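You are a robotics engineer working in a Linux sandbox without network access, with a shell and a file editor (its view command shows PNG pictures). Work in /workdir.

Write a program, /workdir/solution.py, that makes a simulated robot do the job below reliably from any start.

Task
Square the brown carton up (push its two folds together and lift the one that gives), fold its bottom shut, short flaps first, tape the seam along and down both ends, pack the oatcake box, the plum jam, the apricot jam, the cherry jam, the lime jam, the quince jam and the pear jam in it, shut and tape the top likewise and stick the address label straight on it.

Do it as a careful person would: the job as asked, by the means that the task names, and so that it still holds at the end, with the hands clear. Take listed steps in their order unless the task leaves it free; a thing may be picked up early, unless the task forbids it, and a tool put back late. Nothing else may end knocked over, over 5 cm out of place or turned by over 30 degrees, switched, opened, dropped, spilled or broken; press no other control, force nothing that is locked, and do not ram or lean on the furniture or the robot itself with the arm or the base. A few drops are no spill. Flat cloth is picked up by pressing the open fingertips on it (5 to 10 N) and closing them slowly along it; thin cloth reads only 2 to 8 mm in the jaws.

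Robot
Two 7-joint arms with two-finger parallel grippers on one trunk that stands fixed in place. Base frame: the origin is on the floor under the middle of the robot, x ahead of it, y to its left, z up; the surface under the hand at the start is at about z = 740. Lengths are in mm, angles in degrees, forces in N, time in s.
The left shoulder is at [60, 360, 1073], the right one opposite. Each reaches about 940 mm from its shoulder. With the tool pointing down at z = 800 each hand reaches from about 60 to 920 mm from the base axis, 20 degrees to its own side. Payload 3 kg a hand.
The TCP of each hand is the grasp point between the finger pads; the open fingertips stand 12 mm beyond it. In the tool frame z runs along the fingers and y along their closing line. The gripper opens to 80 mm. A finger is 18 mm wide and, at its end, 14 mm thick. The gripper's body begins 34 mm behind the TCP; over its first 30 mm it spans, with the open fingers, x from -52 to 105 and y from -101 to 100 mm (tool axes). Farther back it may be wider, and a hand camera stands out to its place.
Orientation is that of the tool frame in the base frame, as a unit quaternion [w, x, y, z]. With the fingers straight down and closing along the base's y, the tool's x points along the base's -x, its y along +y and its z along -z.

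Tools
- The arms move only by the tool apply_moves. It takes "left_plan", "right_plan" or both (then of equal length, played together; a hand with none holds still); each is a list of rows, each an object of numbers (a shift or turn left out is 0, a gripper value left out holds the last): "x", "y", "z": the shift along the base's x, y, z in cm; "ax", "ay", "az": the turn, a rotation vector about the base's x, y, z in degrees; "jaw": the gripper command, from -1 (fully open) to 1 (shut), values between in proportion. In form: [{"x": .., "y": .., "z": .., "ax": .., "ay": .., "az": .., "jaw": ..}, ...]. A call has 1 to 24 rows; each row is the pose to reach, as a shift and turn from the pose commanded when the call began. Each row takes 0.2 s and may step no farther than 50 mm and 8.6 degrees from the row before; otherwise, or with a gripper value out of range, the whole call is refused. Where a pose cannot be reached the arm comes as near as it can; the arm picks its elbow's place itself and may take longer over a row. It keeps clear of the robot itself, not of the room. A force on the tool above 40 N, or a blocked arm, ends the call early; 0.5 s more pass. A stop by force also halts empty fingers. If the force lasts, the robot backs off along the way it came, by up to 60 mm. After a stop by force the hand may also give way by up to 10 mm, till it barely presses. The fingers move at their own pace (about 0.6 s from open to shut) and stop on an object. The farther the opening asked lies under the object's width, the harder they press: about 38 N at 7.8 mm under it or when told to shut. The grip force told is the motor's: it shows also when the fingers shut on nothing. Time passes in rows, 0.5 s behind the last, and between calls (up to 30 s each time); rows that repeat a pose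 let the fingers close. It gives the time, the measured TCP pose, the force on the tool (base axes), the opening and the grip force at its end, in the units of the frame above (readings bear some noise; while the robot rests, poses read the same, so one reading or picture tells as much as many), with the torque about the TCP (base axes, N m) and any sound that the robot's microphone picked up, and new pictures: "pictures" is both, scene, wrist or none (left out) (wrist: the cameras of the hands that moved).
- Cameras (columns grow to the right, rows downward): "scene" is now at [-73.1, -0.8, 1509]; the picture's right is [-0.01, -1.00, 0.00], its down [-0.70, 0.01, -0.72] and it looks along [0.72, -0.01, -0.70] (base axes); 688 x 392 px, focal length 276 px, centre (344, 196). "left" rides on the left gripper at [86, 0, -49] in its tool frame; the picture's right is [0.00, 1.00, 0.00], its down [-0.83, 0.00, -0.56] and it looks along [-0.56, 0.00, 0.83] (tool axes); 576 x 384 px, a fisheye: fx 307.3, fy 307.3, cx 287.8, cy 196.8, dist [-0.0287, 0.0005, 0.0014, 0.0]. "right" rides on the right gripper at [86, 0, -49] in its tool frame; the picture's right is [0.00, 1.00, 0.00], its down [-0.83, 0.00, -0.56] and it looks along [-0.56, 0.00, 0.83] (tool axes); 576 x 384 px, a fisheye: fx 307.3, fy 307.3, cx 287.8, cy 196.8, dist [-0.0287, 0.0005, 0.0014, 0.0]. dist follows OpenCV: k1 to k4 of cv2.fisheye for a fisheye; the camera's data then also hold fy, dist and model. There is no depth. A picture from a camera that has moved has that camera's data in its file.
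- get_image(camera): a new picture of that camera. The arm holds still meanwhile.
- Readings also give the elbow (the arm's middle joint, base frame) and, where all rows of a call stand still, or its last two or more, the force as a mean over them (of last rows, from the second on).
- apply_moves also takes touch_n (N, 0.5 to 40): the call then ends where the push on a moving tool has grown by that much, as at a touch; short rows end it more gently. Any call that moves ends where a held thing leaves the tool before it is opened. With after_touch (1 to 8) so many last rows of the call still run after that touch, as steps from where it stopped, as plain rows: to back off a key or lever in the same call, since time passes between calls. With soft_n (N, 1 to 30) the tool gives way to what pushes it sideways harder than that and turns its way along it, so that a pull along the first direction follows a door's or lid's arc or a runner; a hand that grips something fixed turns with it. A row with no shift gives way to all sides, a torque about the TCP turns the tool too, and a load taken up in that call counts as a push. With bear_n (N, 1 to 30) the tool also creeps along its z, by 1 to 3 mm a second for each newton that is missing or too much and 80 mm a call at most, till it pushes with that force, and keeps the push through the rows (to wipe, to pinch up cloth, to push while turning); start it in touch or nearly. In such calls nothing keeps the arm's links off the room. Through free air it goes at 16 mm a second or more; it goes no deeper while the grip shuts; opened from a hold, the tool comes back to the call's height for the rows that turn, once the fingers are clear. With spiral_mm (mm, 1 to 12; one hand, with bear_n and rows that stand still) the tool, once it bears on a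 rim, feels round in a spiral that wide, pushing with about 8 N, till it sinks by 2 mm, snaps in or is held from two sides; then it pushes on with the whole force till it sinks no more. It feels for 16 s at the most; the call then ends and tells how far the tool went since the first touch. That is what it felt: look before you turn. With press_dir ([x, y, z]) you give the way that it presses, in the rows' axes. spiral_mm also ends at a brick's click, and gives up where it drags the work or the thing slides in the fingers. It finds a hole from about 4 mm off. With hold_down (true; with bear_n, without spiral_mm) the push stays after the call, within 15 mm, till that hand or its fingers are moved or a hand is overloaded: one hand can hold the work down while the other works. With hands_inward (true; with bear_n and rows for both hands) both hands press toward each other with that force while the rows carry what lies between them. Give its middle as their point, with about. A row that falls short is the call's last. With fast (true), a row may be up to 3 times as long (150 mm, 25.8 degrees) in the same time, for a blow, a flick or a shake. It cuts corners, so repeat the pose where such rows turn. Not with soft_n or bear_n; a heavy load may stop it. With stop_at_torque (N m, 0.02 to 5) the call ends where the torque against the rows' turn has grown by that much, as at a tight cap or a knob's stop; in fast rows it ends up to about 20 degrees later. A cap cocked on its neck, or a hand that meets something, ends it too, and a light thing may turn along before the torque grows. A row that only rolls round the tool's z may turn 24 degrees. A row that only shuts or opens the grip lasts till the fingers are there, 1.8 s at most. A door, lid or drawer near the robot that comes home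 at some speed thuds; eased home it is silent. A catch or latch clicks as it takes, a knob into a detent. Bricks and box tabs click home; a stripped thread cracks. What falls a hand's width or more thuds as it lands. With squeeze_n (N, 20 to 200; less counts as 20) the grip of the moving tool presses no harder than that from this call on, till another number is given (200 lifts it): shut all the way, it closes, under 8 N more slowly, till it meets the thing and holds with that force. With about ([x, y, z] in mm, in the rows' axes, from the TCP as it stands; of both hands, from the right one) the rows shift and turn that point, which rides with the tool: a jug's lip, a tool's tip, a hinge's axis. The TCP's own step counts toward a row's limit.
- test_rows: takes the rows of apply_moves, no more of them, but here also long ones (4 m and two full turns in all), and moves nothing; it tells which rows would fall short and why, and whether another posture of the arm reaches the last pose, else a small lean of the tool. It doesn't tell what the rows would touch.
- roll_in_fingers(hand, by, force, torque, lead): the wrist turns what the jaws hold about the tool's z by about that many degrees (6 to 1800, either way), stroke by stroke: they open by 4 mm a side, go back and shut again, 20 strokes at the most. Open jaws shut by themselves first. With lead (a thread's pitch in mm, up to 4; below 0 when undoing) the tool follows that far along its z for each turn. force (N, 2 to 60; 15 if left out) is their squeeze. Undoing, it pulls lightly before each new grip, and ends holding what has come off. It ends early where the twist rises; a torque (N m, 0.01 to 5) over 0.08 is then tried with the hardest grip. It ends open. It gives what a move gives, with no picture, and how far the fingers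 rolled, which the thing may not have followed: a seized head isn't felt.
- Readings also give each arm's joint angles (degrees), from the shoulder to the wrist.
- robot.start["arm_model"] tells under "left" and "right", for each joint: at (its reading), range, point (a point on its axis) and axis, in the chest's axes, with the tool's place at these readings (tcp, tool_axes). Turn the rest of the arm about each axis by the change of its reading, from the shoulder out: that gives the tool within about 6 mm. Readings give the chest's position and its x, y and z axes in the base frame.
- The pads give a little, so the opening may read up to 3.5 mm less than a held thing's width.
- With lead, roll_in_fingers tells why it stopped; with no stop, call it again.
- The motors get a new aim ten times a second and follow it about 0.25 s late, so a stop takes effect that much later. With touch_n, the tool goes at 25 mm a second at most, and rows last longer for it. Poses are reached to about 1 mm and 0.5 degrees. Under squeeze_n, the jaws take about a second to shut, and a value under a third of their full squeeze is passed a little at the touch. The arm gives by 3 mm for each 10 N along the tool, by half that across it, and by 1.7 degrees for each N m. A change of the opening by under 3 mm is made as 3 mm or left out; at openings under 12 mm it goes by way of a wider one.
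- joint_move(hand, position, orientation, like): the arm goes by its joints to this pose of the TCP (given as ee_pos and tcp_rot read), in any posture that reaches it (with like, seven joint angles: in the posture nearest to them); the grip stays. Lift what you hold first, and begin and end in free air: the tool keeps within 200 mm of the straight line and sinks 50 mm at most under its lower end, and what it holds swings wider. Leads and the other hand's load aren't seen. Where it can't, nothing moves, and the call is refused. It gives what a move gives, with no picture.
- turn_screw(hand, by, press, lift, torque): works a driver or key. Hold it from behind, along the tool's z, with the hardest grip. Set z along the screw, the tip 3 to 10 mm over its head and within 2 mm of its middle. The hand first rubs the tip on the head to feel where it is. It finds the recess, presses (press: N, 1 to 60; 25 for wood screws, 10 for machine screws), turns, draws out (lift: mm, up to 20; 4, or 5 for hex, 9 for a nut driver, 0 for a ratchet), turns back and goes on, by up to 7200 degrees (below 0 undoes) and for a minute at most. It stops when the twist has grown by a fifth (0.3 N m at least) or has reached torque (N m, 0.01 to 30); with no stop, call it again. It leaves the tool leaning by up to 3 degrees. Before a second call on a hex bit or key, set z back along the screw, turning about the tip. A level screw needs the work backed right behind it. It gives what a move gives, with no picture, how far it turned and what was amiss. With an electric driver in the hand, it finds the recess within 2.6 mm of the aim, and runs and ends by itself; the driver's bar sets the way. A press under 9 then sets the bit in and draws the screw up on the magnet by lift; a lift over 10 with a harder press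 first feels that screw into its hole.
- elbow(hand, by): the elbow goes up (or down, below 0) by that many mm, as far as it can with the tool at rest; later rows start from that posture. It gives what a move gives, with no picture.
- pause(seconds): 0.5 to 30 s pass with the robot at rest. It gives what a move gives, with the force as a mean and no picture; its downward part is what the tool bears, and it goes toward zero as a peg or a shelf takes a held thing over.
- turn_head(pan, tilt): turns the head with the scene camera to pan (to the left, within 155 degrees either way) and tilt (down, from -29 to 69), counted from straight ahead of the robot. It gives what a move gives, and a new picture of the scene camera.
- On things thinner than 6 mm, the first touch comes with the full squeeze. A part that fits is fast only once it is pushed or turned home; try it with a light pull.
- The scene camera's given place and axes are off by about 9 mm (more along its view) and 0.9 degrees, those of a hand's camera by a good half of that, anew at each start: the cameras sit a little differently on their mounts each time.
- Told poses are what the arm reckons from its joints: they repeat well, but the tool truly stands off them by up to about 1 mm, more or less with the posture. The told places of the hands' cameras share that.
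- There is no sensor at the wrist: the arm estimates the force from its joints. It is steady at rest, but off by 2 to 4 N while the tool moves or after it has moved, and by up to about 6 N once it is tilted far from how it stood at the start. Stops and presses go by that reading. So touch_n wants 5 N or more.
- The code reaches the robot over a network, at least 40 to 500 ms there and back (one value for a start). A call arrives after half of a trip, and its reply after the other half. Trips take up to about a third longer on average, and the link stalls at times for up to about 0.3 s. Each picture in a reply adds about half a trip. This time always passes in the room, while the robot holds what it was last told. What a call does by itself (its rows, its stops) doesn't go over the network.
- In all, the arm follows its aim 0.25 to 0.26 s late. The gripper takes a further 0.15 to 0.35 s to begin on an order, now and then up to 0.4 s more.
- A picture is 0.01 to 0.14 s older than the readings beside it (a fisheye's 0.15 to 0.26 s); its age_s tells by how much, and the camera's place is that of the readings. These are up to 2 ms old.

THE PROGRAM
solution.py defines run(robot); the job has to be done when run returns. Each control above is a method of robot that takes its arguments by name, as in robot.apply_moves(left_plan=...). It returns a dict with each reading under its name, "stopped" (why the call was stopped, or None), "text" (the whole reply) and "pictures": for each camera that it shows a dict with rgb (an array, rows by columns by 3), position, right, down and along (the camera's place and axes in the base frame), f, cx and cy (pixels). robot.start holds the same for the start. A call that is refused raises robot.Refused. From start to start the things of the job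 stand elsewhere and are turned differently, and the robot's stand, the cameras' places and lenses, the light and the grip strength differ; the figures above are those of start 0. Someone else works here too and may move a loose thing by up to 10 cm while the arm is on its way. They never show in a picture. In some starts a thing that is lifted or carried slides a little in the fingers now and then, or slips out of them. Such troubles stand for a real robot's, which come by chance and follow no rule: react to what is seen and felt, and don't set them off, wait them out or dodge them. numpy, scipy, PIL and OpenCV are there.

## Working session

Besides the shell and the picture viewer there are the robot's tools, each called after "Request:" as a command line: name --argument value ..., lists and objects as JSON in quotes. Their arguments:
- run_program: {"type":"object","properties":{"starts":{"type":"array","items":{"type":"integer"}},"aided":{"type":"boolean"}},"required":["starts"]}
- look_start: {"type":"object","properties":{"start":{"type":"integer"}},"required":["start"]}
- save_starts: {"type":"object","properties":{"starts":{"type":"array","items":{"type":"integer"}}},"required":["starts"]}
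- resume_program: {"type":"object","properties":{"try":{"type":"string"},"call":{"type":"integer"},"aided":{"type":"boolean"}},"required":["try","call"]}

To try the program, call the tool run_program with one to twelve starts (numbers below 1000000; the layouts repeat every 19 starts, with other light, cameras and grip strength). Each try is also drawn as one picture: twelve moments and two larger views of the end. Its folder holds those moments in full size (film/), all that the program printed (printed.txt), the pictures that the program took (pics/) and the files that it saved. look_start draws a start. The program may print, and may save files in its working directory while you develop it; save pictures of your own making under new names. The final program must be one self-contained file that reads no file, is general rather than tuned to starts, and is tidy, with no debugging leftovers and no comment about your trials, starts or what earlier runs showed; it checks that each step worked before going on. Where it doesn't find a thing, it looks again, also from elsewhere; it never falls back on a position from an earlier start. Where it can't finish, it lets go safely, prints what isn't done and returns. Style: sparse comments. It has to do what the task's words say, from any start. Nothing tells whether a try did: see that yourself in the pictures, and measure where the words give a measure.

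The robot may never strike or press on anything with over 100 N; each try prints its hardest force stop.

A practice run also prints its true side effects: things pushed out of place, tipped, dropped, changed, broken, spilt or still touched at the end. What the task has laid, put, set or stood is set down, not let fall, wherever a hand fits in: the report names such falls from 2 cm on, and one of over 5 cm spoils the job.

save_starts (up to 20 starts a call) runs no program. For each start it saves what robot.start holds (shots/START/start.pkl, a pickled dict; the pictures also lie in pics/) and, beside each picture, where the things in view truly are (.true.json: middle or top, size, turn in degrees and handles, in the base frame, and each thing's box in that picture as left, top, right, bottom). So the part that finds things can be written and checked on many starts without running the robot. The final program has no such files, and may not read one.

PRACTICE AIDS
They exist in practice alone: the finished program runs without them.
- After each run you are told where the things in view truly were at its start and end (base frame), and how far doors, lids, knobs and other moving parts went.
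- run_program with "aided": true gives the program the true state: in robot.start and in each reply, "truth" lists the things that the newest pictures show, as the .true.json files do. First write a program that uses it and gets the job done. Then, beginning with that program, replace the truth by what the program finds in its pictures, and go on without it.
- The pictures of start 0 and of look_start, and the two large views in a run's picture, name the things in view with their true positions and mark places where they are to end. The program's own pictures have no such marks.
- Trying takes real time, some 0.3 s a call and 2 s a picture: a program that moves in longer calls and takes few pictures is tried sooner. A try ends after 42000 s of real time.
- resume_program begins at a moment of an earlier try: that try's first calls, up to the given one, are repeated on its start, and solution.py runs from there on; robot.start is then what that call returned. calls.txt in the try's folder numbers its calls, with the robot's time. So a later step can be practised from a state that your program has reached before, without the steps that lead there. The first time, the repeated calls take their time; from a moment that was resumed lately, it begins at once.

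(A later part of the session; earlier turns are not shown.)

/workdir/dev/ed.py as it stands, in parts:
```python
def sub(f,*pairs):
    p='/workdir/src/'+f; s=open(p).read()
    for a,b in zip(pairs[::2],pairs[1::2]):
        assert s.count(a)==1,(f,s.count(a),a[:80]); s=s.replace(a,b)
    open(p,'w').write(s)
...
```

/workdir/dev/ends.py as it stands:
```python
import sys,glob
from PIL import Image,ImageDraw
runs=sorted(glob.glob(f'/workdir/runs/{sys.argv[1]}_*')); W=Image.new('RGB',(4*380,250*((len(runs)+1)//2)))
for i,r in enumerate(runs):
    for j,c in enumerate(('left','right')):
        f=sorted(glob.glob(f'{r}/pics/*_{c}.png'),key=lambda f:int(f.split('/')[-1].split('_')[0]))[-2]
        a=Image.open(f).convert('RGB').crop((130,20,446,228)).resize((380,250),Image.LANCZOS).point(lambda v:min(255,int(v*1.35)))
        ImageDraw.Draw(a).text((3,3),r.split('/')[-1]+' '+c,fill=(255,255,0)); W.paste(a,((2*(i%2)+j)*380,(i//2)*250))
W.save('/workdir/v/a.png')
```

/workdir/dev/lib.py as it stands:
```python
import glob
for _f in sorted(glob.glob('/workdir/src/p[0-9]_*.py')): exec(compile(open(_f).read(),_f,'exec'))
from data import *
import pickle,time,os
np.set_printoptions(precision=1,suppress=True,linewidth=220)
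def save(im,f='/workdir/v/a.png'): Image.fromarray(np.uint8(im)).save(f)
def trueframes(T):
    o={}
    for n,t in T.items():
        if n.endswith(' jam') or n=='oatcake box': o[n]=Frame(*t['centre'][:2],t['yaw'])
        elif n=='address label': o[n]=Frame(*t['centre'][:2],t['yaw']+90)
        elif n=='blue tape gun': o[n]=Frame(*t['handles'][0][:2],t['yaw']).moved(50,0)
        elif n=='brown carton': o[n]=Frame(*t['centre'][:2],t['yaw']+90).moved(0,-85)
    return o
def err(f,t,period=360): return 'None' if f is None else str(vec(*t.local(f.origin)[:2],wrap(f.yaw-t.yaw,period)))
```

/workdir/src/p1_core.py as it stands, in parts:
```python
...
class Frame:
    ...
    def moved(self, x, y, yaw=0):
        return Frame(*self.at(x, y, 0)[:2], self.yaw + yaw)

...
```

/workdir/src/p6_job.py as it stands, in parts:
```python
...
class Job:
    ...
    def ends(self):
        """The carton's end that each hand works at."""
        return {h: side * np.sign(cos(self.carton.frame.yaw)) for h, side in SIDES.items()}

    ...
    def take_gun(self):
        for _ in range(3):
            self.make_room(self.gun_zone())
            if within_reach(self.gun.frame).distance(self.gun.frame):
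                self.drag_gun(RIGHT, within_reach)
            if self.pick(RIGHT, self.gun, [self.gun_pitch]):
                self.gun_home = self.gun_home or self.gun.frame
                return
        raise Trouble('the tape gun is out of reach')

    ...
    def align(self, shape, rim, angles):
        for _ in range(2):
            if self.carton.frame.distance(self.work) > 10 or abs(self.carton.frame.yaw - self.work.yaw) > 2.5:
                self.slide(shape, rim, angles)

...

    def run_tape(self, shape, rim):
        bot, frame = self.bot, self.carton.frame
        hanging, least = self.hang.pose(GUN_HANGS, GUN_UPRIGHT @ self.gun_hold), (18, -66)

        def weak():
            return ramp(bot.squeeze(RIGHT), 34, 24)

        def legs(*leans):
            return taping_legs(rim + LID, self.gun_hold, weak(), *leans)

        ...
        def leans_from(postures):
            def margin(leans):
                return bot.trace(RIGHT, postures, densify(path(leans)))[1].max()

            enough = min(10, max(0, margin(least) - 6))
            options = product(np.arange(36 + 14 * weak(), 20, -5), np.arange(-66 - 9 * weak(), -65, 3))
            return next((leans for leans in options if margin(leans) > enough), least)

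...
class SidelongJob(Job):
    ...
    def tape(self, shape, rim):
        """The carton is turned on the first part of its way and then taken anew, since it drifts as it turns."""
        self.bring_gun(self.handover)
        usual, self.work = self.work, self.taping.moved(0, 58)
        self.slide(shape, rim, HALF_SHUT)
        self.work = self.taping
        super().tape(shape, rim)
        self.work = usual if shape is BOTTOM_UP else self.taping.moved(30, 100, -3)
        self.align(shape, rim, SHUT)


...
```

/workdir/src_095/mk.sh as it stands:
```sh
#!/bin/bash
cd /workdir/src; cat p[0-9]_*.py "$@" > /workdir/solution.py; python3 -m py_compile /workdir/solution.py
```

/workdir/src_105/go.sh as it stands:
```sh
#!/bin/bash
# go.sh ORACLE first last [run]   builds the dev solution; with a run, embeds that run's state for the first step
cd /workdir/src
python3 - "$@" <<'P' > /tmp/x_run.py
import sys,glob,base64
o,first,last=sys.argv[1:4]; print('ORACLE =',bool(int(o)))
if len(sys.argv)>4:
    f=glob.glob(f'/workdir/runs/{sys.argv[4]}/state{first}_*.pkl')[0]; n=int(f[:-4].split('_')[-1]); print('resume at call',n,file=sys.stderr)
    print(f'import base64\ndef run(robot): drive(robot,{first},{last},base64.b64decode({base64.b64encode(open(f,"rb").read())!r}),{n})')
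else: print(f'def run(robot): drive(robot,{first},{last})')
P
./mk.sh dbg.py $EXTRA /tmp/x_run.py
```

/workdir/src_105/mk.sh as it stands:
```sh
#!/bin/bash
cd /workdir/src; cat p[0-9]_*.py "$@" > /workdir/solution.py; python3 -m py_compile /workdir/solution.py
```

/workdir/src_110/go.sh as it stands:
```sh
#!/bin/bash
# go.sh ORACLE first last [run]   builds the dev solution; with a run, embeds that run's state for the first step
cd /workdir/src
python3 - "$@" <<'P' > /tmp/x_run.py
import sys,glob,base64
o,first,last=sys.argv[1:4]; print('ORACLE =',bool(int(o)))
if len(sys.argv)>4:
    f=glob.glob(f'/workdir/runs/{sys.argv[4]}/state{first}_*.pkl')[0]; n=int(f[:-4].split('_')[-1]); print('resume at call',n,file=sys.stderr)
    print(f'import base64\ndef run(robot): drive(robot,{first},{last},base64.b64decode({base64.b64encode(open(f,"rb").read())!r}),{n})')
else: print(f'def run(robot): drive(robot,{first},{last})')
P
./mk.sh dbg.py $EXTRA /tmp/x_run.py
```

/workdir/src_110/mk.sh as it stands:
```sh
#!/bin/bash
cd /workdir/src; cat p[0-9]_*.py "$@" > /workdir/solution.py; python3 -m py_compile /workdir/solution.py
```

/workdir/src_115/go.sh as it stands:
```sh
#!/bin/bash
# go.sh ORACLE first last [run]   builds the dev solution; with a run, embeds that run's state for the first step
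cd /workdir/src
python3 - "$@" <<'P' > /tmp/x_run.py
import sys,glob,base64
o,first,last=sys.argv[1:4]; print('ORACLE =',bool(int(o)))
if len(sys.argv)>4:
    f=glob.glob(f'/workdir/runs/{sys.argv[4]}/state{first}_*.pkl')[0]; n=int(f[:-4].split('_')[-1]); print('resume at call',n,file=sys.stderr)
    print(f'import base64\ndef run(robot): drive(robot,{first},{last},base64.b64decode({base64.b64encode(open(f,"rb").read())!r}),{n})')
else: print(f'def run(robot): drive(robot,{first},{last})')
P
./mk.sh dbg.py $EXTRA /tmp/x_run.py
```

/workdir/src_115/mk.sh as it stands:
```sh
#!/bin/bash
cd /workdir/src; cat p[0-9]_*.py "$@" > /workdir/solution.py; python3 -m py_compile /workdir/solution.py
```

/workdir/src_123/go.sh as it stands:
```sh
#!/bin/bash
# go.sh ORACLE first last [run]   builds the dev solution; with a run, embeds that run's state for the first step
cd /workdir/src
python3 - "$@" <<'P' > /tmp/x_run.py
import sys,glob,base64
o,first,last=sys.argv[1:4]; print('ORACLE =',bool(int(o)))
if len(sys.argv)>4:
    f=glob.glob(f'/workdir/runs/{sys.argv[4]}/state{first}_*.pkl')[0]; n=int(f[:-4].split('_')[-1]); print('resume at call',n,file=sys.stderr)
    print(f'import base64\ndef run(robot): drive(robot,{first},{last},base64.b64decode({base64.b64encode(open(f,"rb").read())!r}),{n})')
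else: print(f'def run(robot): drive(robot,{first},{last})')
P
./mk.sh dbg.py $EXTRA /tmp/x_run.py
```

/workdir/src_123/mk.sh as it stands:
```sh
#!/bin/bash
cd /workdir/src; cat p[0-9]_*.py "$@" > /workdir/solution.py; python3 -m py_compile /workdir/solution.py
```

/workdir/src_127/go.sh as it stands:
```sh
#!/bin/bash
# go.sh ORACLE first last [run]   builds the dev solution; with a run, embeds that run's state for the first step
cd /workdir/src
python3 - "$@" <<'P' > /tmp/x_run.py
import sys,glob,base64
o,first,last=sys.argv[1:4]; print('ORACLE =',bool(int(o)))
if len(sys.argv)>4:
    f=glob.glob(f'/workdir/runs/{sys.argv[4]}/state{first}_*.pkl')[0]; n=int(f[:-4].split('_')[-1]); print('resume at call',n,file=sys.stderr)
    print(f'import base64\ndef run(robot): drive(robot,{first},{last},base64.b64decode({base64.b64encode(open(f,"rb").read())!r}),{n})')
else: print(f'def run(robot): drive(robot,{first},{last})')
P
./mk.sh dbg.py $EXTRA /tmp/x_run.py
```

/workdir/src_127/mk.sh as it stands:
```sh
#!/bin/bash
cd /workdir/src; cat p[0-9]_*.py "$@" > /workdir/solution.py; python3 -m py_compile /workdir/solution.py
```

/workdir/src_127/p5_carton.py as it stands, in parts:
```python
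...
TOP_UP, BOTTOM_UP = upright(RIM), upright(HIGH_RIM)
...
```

```bash
cd /workdir/dev; cat > e.py <<'EOF'
from ed import *
sub('p6_job.py',
"""        for _ in range(3):
            self.align(shape, rim, angles)
            self.run_tape(shape, rim)
""",
"""        for spare in 0, -4, -4:
            self.align(shape, rim, angles)
            self.run_tape(shape, rim, spare)
""",
"""    def run_tape(self, shape, rim):
""",
"""    def run_tape(self, shape, rim, spare):
        \"\"\"Lays one strip. The gun leans as far as the arm can with some room to spare; the farther, the lower the tape's ends.\"\"\"
""",
"""enough = min(10, max(0, margin(least) - 6))""",
"""enough = min(10, max(0, margin(least) - 6)) + spare""",
"""self.taping.moved(0, 58)""", """self.taping.moved(-15 * (shape is TOP_UP), 58)""")
EOF
cat ed.py | head -40; python3 e.py; cd ../src; grep -n "spare" p6_job.py; grep -n "run_tape" dbg.py; sed -n 1,216p p3_pilot.py
```

```text
def sub(f,*pairs):
    p='/workdir/src/'+f; s=open(p).read()
    for a,b in zip(pairs[::2],pairs[1::2]):
        assert s.count(a)==1,(f,s.count(a),a[:80]); s=s.replace(a,b)
    open(p,'w').write(s)
def between(f,a,b,new):
    p='/workdir/src/'+f; s=open(p).read(); assert s.count(a)==1,(f,s.count(a),a); i=s.index(a); j=s.index(b,i+1) if b else len(s)
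    open(p,'w').write(s[:i]+new+s[j:])
150:        spare = np.clip(y - self.bot.table.y + self.bot.half_width - 475, 0, 25)
151:        self.work, self.hang = Frame(x, y - spare, -6 - spare / 6), Frame(570, -20, 0)
499:                spare = Thing(thing.kind, frame).gap(keep_free).min()
501:                if spare > 22 and room > 10 and bot.gap(frame.at(0, 0, TABLE + 130)) > 60:
502:                    merits[frame] = min(room, 40) + min(spare, 40) / 2 - max(0, reach - 750) / 2 - frame.distance(thing.frame) / 25
637:        for spare in 0, -4, -4:
639:            self.run_tape(shape, rim, spare)
645:    def run_tape(self, shape, rim, spare):
646:        """Lays one strip. The gun leans as far as the arm can with some room to spare; the farther, the lower the tape's ends."""
663:            enough = min(10, max(0, margin(least) - 6)) + spare
# ---------------------------------------------------------------- routes

BODY = np.array([(i * x, y, z) for x, half, z in ((20, 103, -35), (30, 96, -78), (24, 103, -112))
                 for i in (-1, 1) for y in np.linspace(-half, half, 7)]
                + [(x, y, z) for x, z in ((-52, -40), (45, -55), (73, -51), (101, -56), (108, -85), (-45, -160), (45, -160))
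                   for y in (-24, 0, 24)] + [(-35, -72, -128), (-72, -35, -128), (-52, -52, -150)])
AMPLE = 20
EASY_POSTURE = vec(0, 0, 0, 125, 0, 60, 0)
Way = namedtuple('Way', 'margin plain top entry arc postures')


def hand_points(opening):
    fingers = [(x, side * (opening / 2 + t), z) for side in (-1, 1) for x in (-9, 9)
               for t, z in ((0, 12), (14, 12), (0, -12), (20, -12), (26, -30))]
    return np.r_[BODY, fingers]


def raised(waypoint, z):
    return (vec(*waypoint[0][:2], max(z, waypoint[0][2])), *waypoint[1:])


def densify(path):
    return [path[0]] + [row[0] for row in subdivide([path], 50, 10)]


class Pilot(Bot):
    """Finds ways through free air, and postures that keep the arms off the room."""

    def __init__(self, robot):
        super().__init__(robot)
        chest = vec(*robot.start['chest position'])
        self.arms = {h: Arm(robot.start['arm_model'][h], chest) for h in SIDES}
        self.table, self.half_width = BASE, 600
        self.things = []
        self.home = {h: vec(560, side * 300, 1080) for h, side in SIDES.items()}
        self.load = {h: np.zeros((0, 3)) for h in SIDES}

    def gap(self, P, skip=None):
        """How far points are from the side walls and from all things but one."""
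        return np.min([self.half_width + 15 - abs(self.table.local(P)[..., 1])]
                      + [thing.gap(P) for thing in self.things if thing is not skip], 0)

    def room(self, hand, p, R, opening=80, skip=None):
        """How far a hand and its load stay from walls and things at these poses."""
        P = p[..., None, :] + np.r_[hand_points(opening), self.load[hand]] @ R.swapaxes(-1, -2)
        return self.gap(P, skip).min(-1)

    def room_along(self, hand, path, **options):
        return self.room(hand, np.array([w[0] for w in path]), np.array([w[1] for w in path]), **options).min()

    def margin(self, hand, q):
        P, radii = self.arms[hand].links(q)
        gap = np.minimum(self.gap(P), P[..., 2] - TABLE) - radii
        trunk = np.hypot(P[..., 0], P[..., 1]).min(1) - 190
        return np.minimum(np.minimum(gap.min(1), trunk), 3 * self.arms[hand].slack(q))

    def trace(self, hand, q, path):
        """Follows a path from many postures at once. Gives the last postures and the least margins."""
        least = np.inf
        for w in path:
            q, miss = self.arms[hand].follow(q, *w[:2])
            least = np.minimum(least, self.margin(hand, q) - 20 * np.maximum(miss - 1, 0))
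        return q, least

    def postures(self, hand, p, R):
        arm = self.arms[hand]
        share = np.random.default_rng(0).uniform(.15, .85, (160, 7))
        q, miss = arm.follow(arm.low + (arm.high - arm.low) * share, p, R, rounds=25)
        return q[(miss < .5) & (self.margin(hand, q) > 0)]

    def apart(self, hand, p, R):
        """How far a hand and its load stay from the other arm at these poses."""
        other = LEFT if hand == RIGHT else RIGHT
        balls, radii = self.arms[other].links(self.joints(other)[None])
        tcp, axes = self.pose(other)
        balls, radii = np.r_[balls[0], tcp + BODY[::3] @ axes.T], np.r_[radii, [25] * len(BODY[::3])]
        P = p[..., None, :] + np.r_[BODY[::2], self.load[hand]] @ R.swapaxes(-1, -2)
        return (np.linalg.norm(P[..., None, :] - balls, axis=-1) - radii).min((-1, -2))

    def flight(self, hand, start, goal, spare):
        """Poses from over start to over goal, as low as they pass all things with room to spare."""
        def lowest(start, goal):
            for z in min(start[0][2], goal[0][2]) + np.arange(0, 500, 20):
                poses = [raised(start, z)] + swing(hand, raised(start, z), raised(goal, z))
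                P = np.array([p + np.r_[hand_points(80), self.load[hand]] @ R.T for p, R, *_ in poses])
                if min([P[..., 2].min() - JAR_TOP] + [thing.gap(P).min() for thing in self.things]) > spare:
                    break
            return poses[:-1] + [raised(goal, z)]

        return lowest(lowest(start, start)[0], lowest(goal, goal)[0])

    def plan(self, hand, path, like=None):
        """A way to a path's start, at some height over things."""
        ways = []
        for spare in 18, 70:
            ways.append(self.way_along(hand, self.flight(hand, self.aim[hand], path[0], spare), path, like))
            if ways[-1].margin > 12:
                break
        return max(ways, key=lambda way: way.margin)

    def way_along(self, hand, flight, path, like):
        """Goes straight if the arm can do the whole path after that,
        else along an arc or by the joints into a better posture. Plain is the margin without the joints' move."""
        top, entry = flight[0], flight[-1]
        onward = densify([entry] + path)
        q, _ = self.trace(hand, self.joints(hand)[None], densify([self.aim[hand], top]))

        def judge(flight):
            there, margin = self.trace(hand, q, flight)
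            after = self.trace(hand, there, onward)[1][0]
            return (min(margin[0], self.room_along(hand, flight) + 2), there,
                    after if like is None or norm(there - like) < 120 else min(after, 0))

        during, _, after = judge(flight)
        straight = Way(min(during, after), min(during, after), top, entry, [], [])
        Q = self.postures(hand, *entry[:2]) if straight.margin < AMPLE else []
        if not len(Q):
            return straight
        between = q + (Q - q) * np.linspace(0, 1, 15)[1:, None, None]
        margins = self.trace(hand, Q, onward)[1]
        for joints, middle in zip(between[:-1], sin(np.linspace(0, 180, 15)[1:])):
            p, R, _, _ = self.arms[hand].forward(joints)
            stray = middle * abs(Q - q)[:, :3].max(1) / 4
            margins = np.min([margins, self.margin(hand, joints) - stray, self.room(hand, p, R) - 5,
                              self.apart(hand, p, R), p[:, 2] - min(top[0][2], entry[0][2]) + 75], 0)
        merit = (np.minimum(margins, 2 * AMPLE) - .25 * np.maximum(abs(Q[:, [0, 2]]) - 70, 0).sum(1)
                 - .08 * np.linalg.norm(Q - (q if like is None else like), axis=1))
        if like is not None:
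            merit[np.linalg.norm(Q - like, axis=1) > 120] -= 100
        best = np.argsort(-merit)[:5]
        if margins[best[0]] < straight.margin + 3:
            return straight
        arc = densify([top] + list(zip(*self.arms[hand].forward(between[:, best[0]])[:2])))
        during, there, after = judge(arc)
        if during < 5 or norm(there - Q[best[0]]) > 120:
            return straight._replace(margin=margins[best[0]], postures=Q[best])
        return Way(margins[best[0]], after, top, entry, arc, Q[best] if after < min(AMPLE, margins[best[0]] - 5) else [])

    def travel(self, paths, frame=BASE, like=None, detour=False):
        """Brings each hand to the start of its path, in a posture that can do the rest."""
        paths = {h: [frame.pose(*w) for w in path] for h, path in paths.items()}
        for _ in range(3):
            ways = {h: self.set_out(h, path, like, detour) for h, path in paths.items()}
            self.glide({h: way.top for h, way in ways.items() if not way.arc and not len(way.postures)})
            self.play({h: [(*w, *way.entry[2:]) for w in swing(h, self.aim[h], way.entry)] + paths[h][:1]
                       for h, way in ways.items()}, step=47, degrees=8)
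            paths = {h: path for h, path in paths.items() if self.margin_along(h, path) < min(8, ways[h].margin - 8)}
            if not paths:
                return
        require(all(self.margin_along(h, path) > -8 for h, path in paths.items()), 'the arm takes no safe posture', NoWay)

    def set_out(self, hand, path, like, detour):
        """Chooses a way, and changes the arm's posture if that asks for it. Failing that, it starts from elsewhere."""
        way = self.plan(hand, path, like)
        if way.margin >= 0 and self.change_posture(hand, way):
            return way
        for remedy in ((self.rest, partial(self.raise_elbow, hand)) if detour else
                       (partial(self.draw_back, hand), partial(self.travel, {hand: [way.entry]}, detour=True))):
            with suppress(NoWay):
                remedy()
            way = self.plan(hand, path, like)
            if (way.margin > min(0, self.margin_along(hand, [])) - 5
                    and (self.change_posture(hand, way) or self.change_posture_here(hand, way))):
                return way
        raise NoWay('no safe way for the arm')

    def margin_along(self, hand, path):
        return self.trace(hand, self.joints(hand)[None], densify([self.aim[hand]] + path))[1][0]

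    def draw_back(self, hand):
        """Takes a hand up into free air, and unwinds its arm."""
        self.travel({hand: [(self.home[hand], DOWN)]}, detour=True)
        if norm(self.joints(hand) - EASY_POSTURE) > 90:
            with suppress(self.robot.Refused):
                self.reposture(hand, *self.aim[hand], EASY_POSTURE)

    def glide(self, goals):
        if any(norm(w[0] - self.aim[h][0]) > 3 for h, w in goals.items()):
            self.play({h: [w] for h, w in goals.items()})

    def change_posture(self, hand, way):
        """A long move by the joints may sink, so after an arc the hand first rises."""
        if way.arc:
            self.play({hand: way.arc})
        if not len(way.postures):
            return True
        far = way.arc and norm(self.joints(hand) - way.postures[0]) > 50
        goal = raised(way.entry, min(way.entry[0][2] + 80, 1100)) if far else way.entry
        self.play({hand: [goal if way.arc else way.top]})
        for like in way.postures:
            try:
                with suppress(self.robot.Refused):
                    self.reposture(hand, *goal[:2], like)
                    return True
            except Stopped:
                return False
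        return way.plain > 3

    def change_posture_here(self, hand, way):
        """Takes a posture from which a straight flight ends in one that the way asks for."""
        for like, margin in zip(*self.trace(hand, way.postures, swing(hand, way.entry, self.aim[hand]))):
            if margin > 0:
                with suppress(self.robot.Refused):
                    self.reposture(hand, *self.aim[hand], like)
                    return True
        return False

    def mind_elbow(self, hand, path, frame):
        """Raises the elbow if it would swing into the room along a path."""
        if self.margin_along(hand, [frame.pose(*w) for w in path]) < AMPLE:
            self.raise_elbow(hand)

    def raise_elbow(self, hand):
        self.state = self.robot.elbow(hand=hand, by=80)
```

```bash
cd /workdir/src; ./go.sh 0 0 99; cd ../dev; (A=1 N=40 OMP_NUM_THREADS=1 timeout 560 python3 fake.py 2>&1 | tail -25)
```

```text
7: t=1150 calls=420 jm=6 moved=8 
8: t=1190 calls=432 jm=15 moved=7 CHOOSE oatcake box room-11 stretch664 left plan 28 from [ 656.9  222.4 1033.8] q [ -5.4  13.6  16.  107.5  11.9  59.9 -96.1] entry [715. 450. 842.] room 26 n=61 best 95 [ -36.4   42.1   32.2  100.   -29.5   46.6 -176.2] ((95, 'wall'), 2, 0) of 4 miss 0
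    CHOOSE oatcake box room-11 stretch664 left plan 28 from [ 656.9  222.4 1033.8] q [ -5.4  13.6  16.  107.5  11.9  59.9 -96.1] entry [715. 450. 842.] room 26 n=113 best 142 [ -3.4  36.6  -4.9 101.3   4.3  42.3 -16.5] ((142, 'apricot jam4'), 2, 0) of 4 miss 0
9: t=1111 calls=404 jm=8 moved=6 
10: t=1053 calls=383 jm=4 moved=6 longJM 521 right tape:639>run_tape:682>get_ready:671>travel:143
    longJM 351 right stick_label:803>travel:143
11: t=1210 calls=446 jm=10 moved=9 longJM 491 right tape:639>run_tape:682>get_ready:671>travel:143
    longJM 450 right tape:639>run_tape:709>return_gun:487>put_on_table:310>put:282>travel:143
12: t=1137 calls=412 jm=11 moved=6 
13: t=1195 calls=438 jm=17 moved=7 longJM 385 right tape:639>run_tape:709>return_gun:487>put_on_table:310>put:282>travel:143
14: t=1108 calls=404 jm=9 moved=6 arms -2 seg33 tape:639>run_tape:700
    arms -10 seg33 tape:639>run_tape:701
    arms -9 seg33 tape:639>run_tape:702
    arms -9 seg33 tape:639>run_tape:704
15: t=1161 calls=433 jm=11 moved=9 arms -22 seg33 tape:639>run_tape:700
    arms -34 seg33 tape:639>run_tape:701
    arms -32 seg33 tape:639>run_tape:702
    arms -26 seg33 tape:639>run_tape:704
    longJM 375 left pack:734>stow:739>fetch:453>pick:245>travel:143
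    longJM 393 right pack:734>stow:748>put:282>travel:143
    longJM 510 right tape:639>run_tape:682>get_ready:671>travel:143
    longJM 369 right tape:639>run_tape:709>return_gun:487>put_on_table:310>put:282>travel:143
16: t=1097 calls=396 jm=5 moved=6 
17: t=1084 calls=395 jm=6 moved=6 longJM 407 right tape:639>run_tape:709>return_gun:487>put_on_table:310>put:282>travel:143
18: t=1137 calls=416 jm=9 moved=7 
```

Request:
run_program --starts '[43,176]' --aided true

```text
start 43: the program ran to its end; ended at 1998 s after 844 calls; force stops 0; side effects: none; picture: runs/142_start43/film.png
truly, at the start (base frame, mm): oatcake box middle [323.0, 628.0, 770.0], turned 107.0 degrees; brown carton inside top [558.0, 540.0, 828.0], turned -50.0 degrees; plum jam middle [411.0, 362.0, 772.0], turned -14.0 degrees; apricot jam middle [291.0, 507.0, 772.0], turned 135.0 degrees; cherry jam middle [255.0, 766.0, 772.0], turned 53.0 degrees; lime jam middle [709.0, 136.0, 772.0], turned 39.0 degrees; quince jam middle [807.0, 29.0, 772.0], turned 22.0 degrees; pear jam middle [735.0, 278.0, 772.0], turned -35.0 degrees; address label middle [444.0, 736.0, 815.0], turned -50.0 degrees; brown carton left bottom flap middle [500.0, 538.0, 749.0], turned to 0.0 degrees (shut 90.0, open 0.0); brown carton front bottom flap middle [520.0, 508.0, 742.0], turned to 0.0 degrees (shut 90.0, open 0.0); brown carton right bottom flap middle [654.0, 353.0, 745.0], turned to -0.0 degrees (shut 90.0, open 0.0)
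truly, at the end (base frame, mm): brown carton middle [514.0, 253.0, 792.0], turned 128.0 degrees; address label middle [551.0, 276.0, 845.0], turned -142.0 degrees; brown carton left top flap middle [631.0, 243.0, 839.0], turned to 89.8 degrees (shut 90.0, open 0.0); brown carton left wall middle [658.0, 209.0, 792.0], turned to 89.9 degrees (shut 90.0, open 0.0); brown carton front top flap middle [549.0, 279.0, 843.0], turned to 90.1 degrees (shut 90.0, open 0.0); brown carton back top flap middle [618.0, 332.0, 843.0], turned to 90.1 degrees (shut 90.0, open 0.0); label feeder middle [464.0, 753.0, 777.0], turned -50.0 degrees; brown carton right wall middle [509.0, 402.0, 792.0], turned to 89.9 degrees (shut 90.0, open 0.0); brown carton right top flap middle [535.0, 368.0, 839.0], turned to 89.8 degrees (shut 90.0, open 0.0); brown carton back wall middle [652.0, 359.0, 792.0], turned to 90.1 degrees (shut 90.0, open 0.0)
truly, parts that move: brown carton left bottom flap turns from 90 (shut) to 0 (open) degrees: 0 at the start, 0 to 100.5 on the way, 89.7 at the end; brown carton front bottom flap turns from 90 (shut) to 0 (open) degrees: 0 at the start, 0 to 90.1 on the way, 90 at the end; brown carton right bottom flap turns from 90 (shut) to 0 (open) degrees: -0 at the start, -0.1 to 101.7 on the way, 89.7 at the end; brown carton left wall turns from 90 (shut) to 0 (open) degrees: 2 at the start, 2 to 135 on the way, 89.9 at the end; brown carton back bottom flap turns from 90 (shut) to 0 (open) degrees: 0 at the start, 0 to 90 on the way, 90 at the end; brown carton left top flap turns from 90 (shut) to 0 (open) degrees: 0 at the start, -111.4 to 101 on the way, 89.8 at the end; brown carton front top flap turns from 90 (shut) to 0 (open) degrees: 0 at the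 start, -40.5 to 90.2 on the way, 90.1 at the end; brown carton right wall turns from 90 (shut) to 0 (open) degrees: 2 at the start, 2 to 135 on the way, 89.9 at the end
done 844 2291

start 176: the program ran to its end; ended at 1860 s after 835 calls; force stops 1, the hardest at 40 N; side effects: none; picture: runs/142_start176/film.png
truly, at the start (base frame, mm): oatcake box middle [323.0, 628.0, 770.0], turned 107.0 degrees; brown carton inside top [558.0, 540.0, 828.0], turned -50.0 degrees; plum jam middle [411.0, 362.0, 772.0], turned -14.0 degrees; apricot jam middle [291.0, 507.0, 772.0], turned 135.0 degrees; cherry jam middle [255.0, 766.0, 772.0], turned 53.0 degrees; lime jam middle [709.0, 136.0, 772.0], turned 39.0 degrees; quince jam middle [807.0, 29.0, 772.0], turned 22.0 degrees; pear jam middle [735.0, 278.0, 772.0], turned -35.0 degrees; address label middle [444.0, 736.0, 815.0], turned -50.0 degrees; brown carton left bottom flap middle [500.0, 538.0, 749.0], turned to 0.0 degrees (shut 90.0, open 0.0); brown carton front bottom flap middle [520.0, 508.0, 742.0], turned to 0.0 degrees (shut 90.0, open 0.0); brown carton back bottom flap middle [629.0, 378.0, 752.0], turned to 0.0 degrees (shut 90.0, open 0.0); brown carton left wall middle [570.0, 595.0, 749.0], turned to 2.0 degrees (shut 90.0, open 0.0); brown carton right bottom flap middle [654.0, 353.0, 745.0], turned to -0.0 degrees (shut 90.0, open 0.0)
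truly, at the end (base frame, mm): brown carton middle [515.0, 253.0, 792.0], turned 128.0 degrees; address label middle [554.0, 275.0, 845.0], turned -141.0 degrees; brown carton left top flap middle [632.0, 245.0, 839.0], turned to 89.9 degrees (shut 90.0, open 0.0); brown carton left wall middle [659.0, 211.0, 792.0], turned to 89.9 degrees (shut 90.0, open 0.0); brown carton front top flap middle [549.0, 280.0, 843.0], turned to 90.1 degrees (shut 90.0, open 0.0); brown carton back top flap middle [618.0, 334.0, 843.0], turned to 90.1 degrees (shut 90.0, open 0.0); label feeder middle [464.0, 752.0, 777.0], turned -50.0 degrees; brown carton right wall middle [508.0, 403.0, 792.0], turned to 89.9 degrees (shut 90.0, open 0.0); brown carton right top flap middle [535.0, 369.0, 839.0], turned to 89.9 degrees (shut 90.0, open 0.0); brown carton back wall middle [652.0, 361.0, 792.0], turned to 90.1 degrees (shut 90.0, open 0.0)
truly, parts that move: brown carton left bottom flap turns from 90 (shut) to 0 (open) degrees: 0 at the start, 0 to 100.6 on the way, 89.7 at the end; brown carton front bottom flap turns from 90 (shut) to 0 (open) degrees: 0 at the start, 0 to 90 on the way, 90 at the end; brown carton back bottom flap turns from 90 (shut) to 0 (open) degrees: 0 at the start, 0 to 90 on the way, 90 at the end; brown carton left wall turns from 90 (shut) to 0 (open) degrees: 2 at the start, 2 to 134.9 on the way, 89.9 at the end; brown carton right bottom flap turns from 90 (shut) to 0 (open) degrees: -0 at the start, -0 to 101.4 on the way, 89.7 at the end; brown carton back wall turns from 90 (shut) to 0 (open) degrees: 178 at the start, 45.1 to 178 on the way, 90.1 at the end; brown carton back top flap turns from 90 (shut) to 0 (open) degrees: 0 at the start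, -43.4 to 90.3 on the way, 90.1 at the end; brown carton left top flap turns from 90 (shut) to 0 (open) degrees: 0 at the start, -112.8 to 100.6 on the way, 89.9 at the end
done 835 2117
```

```bash
cd /workdir; for s in 43 176; do echo == $s; grep -n -i -E "Stopped:|packed, taped|Not done" runs/142_start$s/printed.txt | tail -3; done; cat dev/t136.py | head -30; python3 dev/t136.py 142 2>&1 | tail -30; python3 dev/ends.py 142
```

```text
== 43
== 176
from lib import *
import sys
for f in sorted(glob.glob('/workdir/runs/14[1-9]*/log.jsonl')):
    X=[x for x in map(json.loads,open(f))]; car=None
    for i,x in enumerate(X):
        if x['call']=='say' and 'CARTON' in x['text']:
            import re; m=re.search(r'got \(([^)]*)\).*true \(([^)]*)\)',x['text'])
            if m: car=[Frame(*map(float,g.split(','))) for g in m.groups()]
        if x['call']=='apply_moves' and 'run_tape' in x.get('where','') and x['where'].split('>')[-3].startswith('tape:') and x['right_gripper_width']<25:
            Y=[y for y in X[i:i+14] if y['call']=='apply_moves']
            if X[i-1].get('where','').endswith('play:249') and 'get_ready' not in X[i-1]['where'] and 'begin' not in X[i-1]['where'] or X[i-1]['call']=='say' and 'MARGIN left' not in X[i-1]['text']: continue
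            if 'press' in Y[0]['where'] or not any('press' in y['where'] for y in Y[:8]): continue
            down,meet=Y[2],Y[3]; fr=car[0]; w,a,b,c=meet['right_tcp_rot']; R=Rotation.from_quat([a,b,c,w]).as_matrix()
            G=fr.R.T@R@(Ry(-20)@DOWN).T; lean=rotvec(G@GUN_UPRIGHT.T)[0]
            dF=(vec(*meet['right_contact_force'])-down['right_contact_force'])@fr.R
            print(f.split('/')[-2],x['n'],x['tag'][11:],'grip',round(x['right_finger_force']),'lean %.0f'%lean,'dF',dF.round(1),'err',car[0].local(car[1].origin)[:2].round(1),[y['note'][:30] if 'note' in y else '' for y in Y[3:11]])
141_start176 378 bottom grip 22 lean 17 dF [-0.7 -2.9  0.6] err [-1.7 -0.7] ['', 'heard: rip', '', '', 'heard: rip', '', '', 'heard: rip, rip, rip']
141_start176 476 bottom grip 22 lean 17 dF [-1.7 -2.  -0.3] err [-1.1  0.6] ['', '', '', '', '', 'heard: rip', '', '']
141_start176 576 bottom grip 22 lean 17 dF [-0.2 -4.8 -0.1] err [-1.   0.5] ['', 'heard: rip', '', '', '', '', '', '']
141_start214 348 bottom grip 23 lean 17 dF [ 0.2 -4.2  0.7] err [ 0.4 -1.2] ['', 'heard: rip', '', 'heard: rip', '', 'heard: rip, rip, rip', '', '']
141_start214 739 top grip 23 lean 17 dF [-0.7 -4.2 -0.1] err [1.7 0.7] ['heard: rip', 'heard: rip', 'heard: rip', '', '', '', 'heard: rip, rip, rip', '']
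141_start43 374 bottom grip 26 lean 17 dF [-0.  -4.2 -0.7] err [-0.9  0.3] ['', 'heard: rip', '', '', '', 'heard: rip', '', '']
141_start81 370 bottom grip 24 lean 16 dF [ 1.  -5.9  0.7] err [-0.7 -0.5] ['', 'heard: rip', '', '', '', 'heard: rip', '', '']
141_start81 744 top grip 24 lean 17 dF [-0.3 -2.1  0.2] err [-0.6  0. ] ['', 'heard: rip, rip', '', '', '', '', '', 'heard: rip, rip, rip']
142_start176 349 bottom grip 22 lean 17 dF [ 0.2 -4.  -2. ] err [-0.9 -1.3] ['', 'heard: rip', '', '', '', 'heard: rip', '', '']
142_start176 701 top grip 22 lean 17 dF [ 0.5 -3.1 -0.1] err [-0.3  0.1] ['', 'heard: rip', '', '', 'heard: rip', '', '', 'heard: rip, rip, rip']
142_start43 369 bottom grip 26 lean 17 dF [-0.2 -5.6 -1.5] err [-1.3 -0.2] ['heard: rip', 'heard: rip', '', '', 'heard: rip', '', 'heard: rip, rip, rip', '']
142_start43 704 top grip 26 lean 17 dF [ 2.  -3.4  0.2] err [-0.6  1.7] ['heard: rip', 'heard: rip, rip', '', '', '', '', '', '']
```

```bash
cd /workdir; for s in 43 176; do echo == $s; tail -3 runs/142_start$s/printed.txt; python3 dev/lg.py 142_start$s 'carton is|Stopped|STOP|Not done|stopped' 2>&1 | tail -8; done
```

```text
== 43
done 844 2291
== 176
done 835 2117
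```

View /workdir/v/a.png

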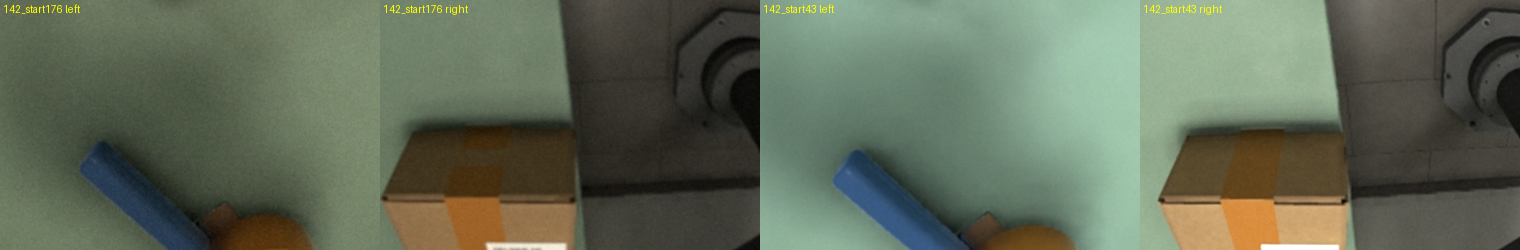

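```bash
cd /workdir/src; ./mk.sh; cd ..; wc -l solution.py; python3 -m pyflakes solution.py 2>&1 | head; python3 -c "import ast;ast.parse(open('solution.py').read())"; grep -n -i -E "truth|open\(|pickle|json|debug|trial|start [0-9]|say\(|print\(" solution.py; grep -n "#" solution.py; awk 'length>140' solution.py | wc -l; sed -n 1,40p solution.py; rm -rf src_143; cp -r src src_143; cp solution.py src_143/solution_143.py
```

```text
2150 solution.py
python3.13: No module named pyflakes
1239:def footprint(frame, path):
1262:    return np.r_[footprint(frame, grasps(GUN, [BY_TAIL, BY_NECK])), floor(frame.moved(40, 20), 150, 62)]
1599:            P = footprint(BASE, paths[LEFT] + paths[RIGHT])
1611:        P = [footprint(BASE, path) for path in self.squaring_paths(angle, slide).values()]
1616:        P = [footprint(BASE, sum(self.tumbling_legs(end, start, how), [])) for end in (1, -1)]
1621:        drags = [footprint(place, grasps(GUN, [BY_TAIL])) for place in (near, home) if near.distance(home) > 5]
1622:        return np.concatenate([footprint(near, grasps(GUN, [BY_NECK])), *drags])
1631:            later += [footprint(self.box.frame, grasps(self.box.kind, [0]))]
2147:            print(f'Stopped: {trouble}. Not done:', ', '.join(names[i:]))
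2150:    print('The carton is packed, taped and labelled.')
39:# ---------------------------------------------------------------- geometry
129:# ---------------------------------------------------------------- arms
313:# ---------------------------------------------------------------- cameras
444:# ---------------------------------------------------------------- things on the table
653:# ---------------------------------------------------------------- routes
869:# ---------------------------------------------------------------- manoeuvres, in the carton's frame
870:# Its seam runs along y. A manoeuvre gives one hand's legs, each a list of waypoints.
872:LONG, SHORT, FLAP = 87, 122, 85              # hinges from the middle; a flap's length
873:RIM, HIGH_RIM = TABLE + 99, TABLE + 183      # the short flaps' hinges: top up, bottom up
874:LONG_RIM, LID = 4, 6                         # the long flaps' hinges and their top, over that
1093:# ---------------------------------------------------------------- seeing the carton
1210:# ---------------------------------------------------------------- the job
1218:# Jars at one end of the carton: x, y, the hand's yaw, its pitch on the jar, and the jar's tilt on the way in.
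1223:# Pitches and cants of the hand for moving goods, the easiest first.
1230:BY_NECK, BY_TAIL = 14, 28                    # the hand's pitch on the tape gun, to carry it and to drag it
1287:    flap = 1                                 # the long flap that the right hand works on: 1 is the far one
1288:    sliding = 20, 0, 12                      # how the hands slide the carton: depth under its rim, roll and dip
1298:    # ---- looking
1417:    # ---- picking and placing
1722:    # ---- the steps
1955:            # A tilted jar is not pressed down, or its foot slides. The middle one goes in where there is most room.
0
"""Squares a flat carton, shuts and tapes its bottom, packs it, shuts and tapes its top, labels it."""
from collections import namedtuple
from contextlib import suppress
from copy import copy
from functools import partial
from itertools import chain, product

import cv2
import numpy as np
from scipy.optimize import least_squares, linear_sum_assignment
from scipy.spatial.transform import Rotation

LEFT, RIGHT = 'left', 'right'
SIDES = {LEFT: 1, RIGHT: -1}
TABLE = 740.0


class Trouble(Exception):
    """A step did not work."""


class Stopped(Trouble):
    """A move ended early."""


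class Slipped(Trouble):
    """What a hand held has left it."""


class NoWay(Trouble):
    """An arm cannot get to a pose safely."""


def require(condition, complaint, trouble=Trouble):
    if not condition:
        raise trouble(complaint)


# ---------------------------------------------------------------- geometry
```

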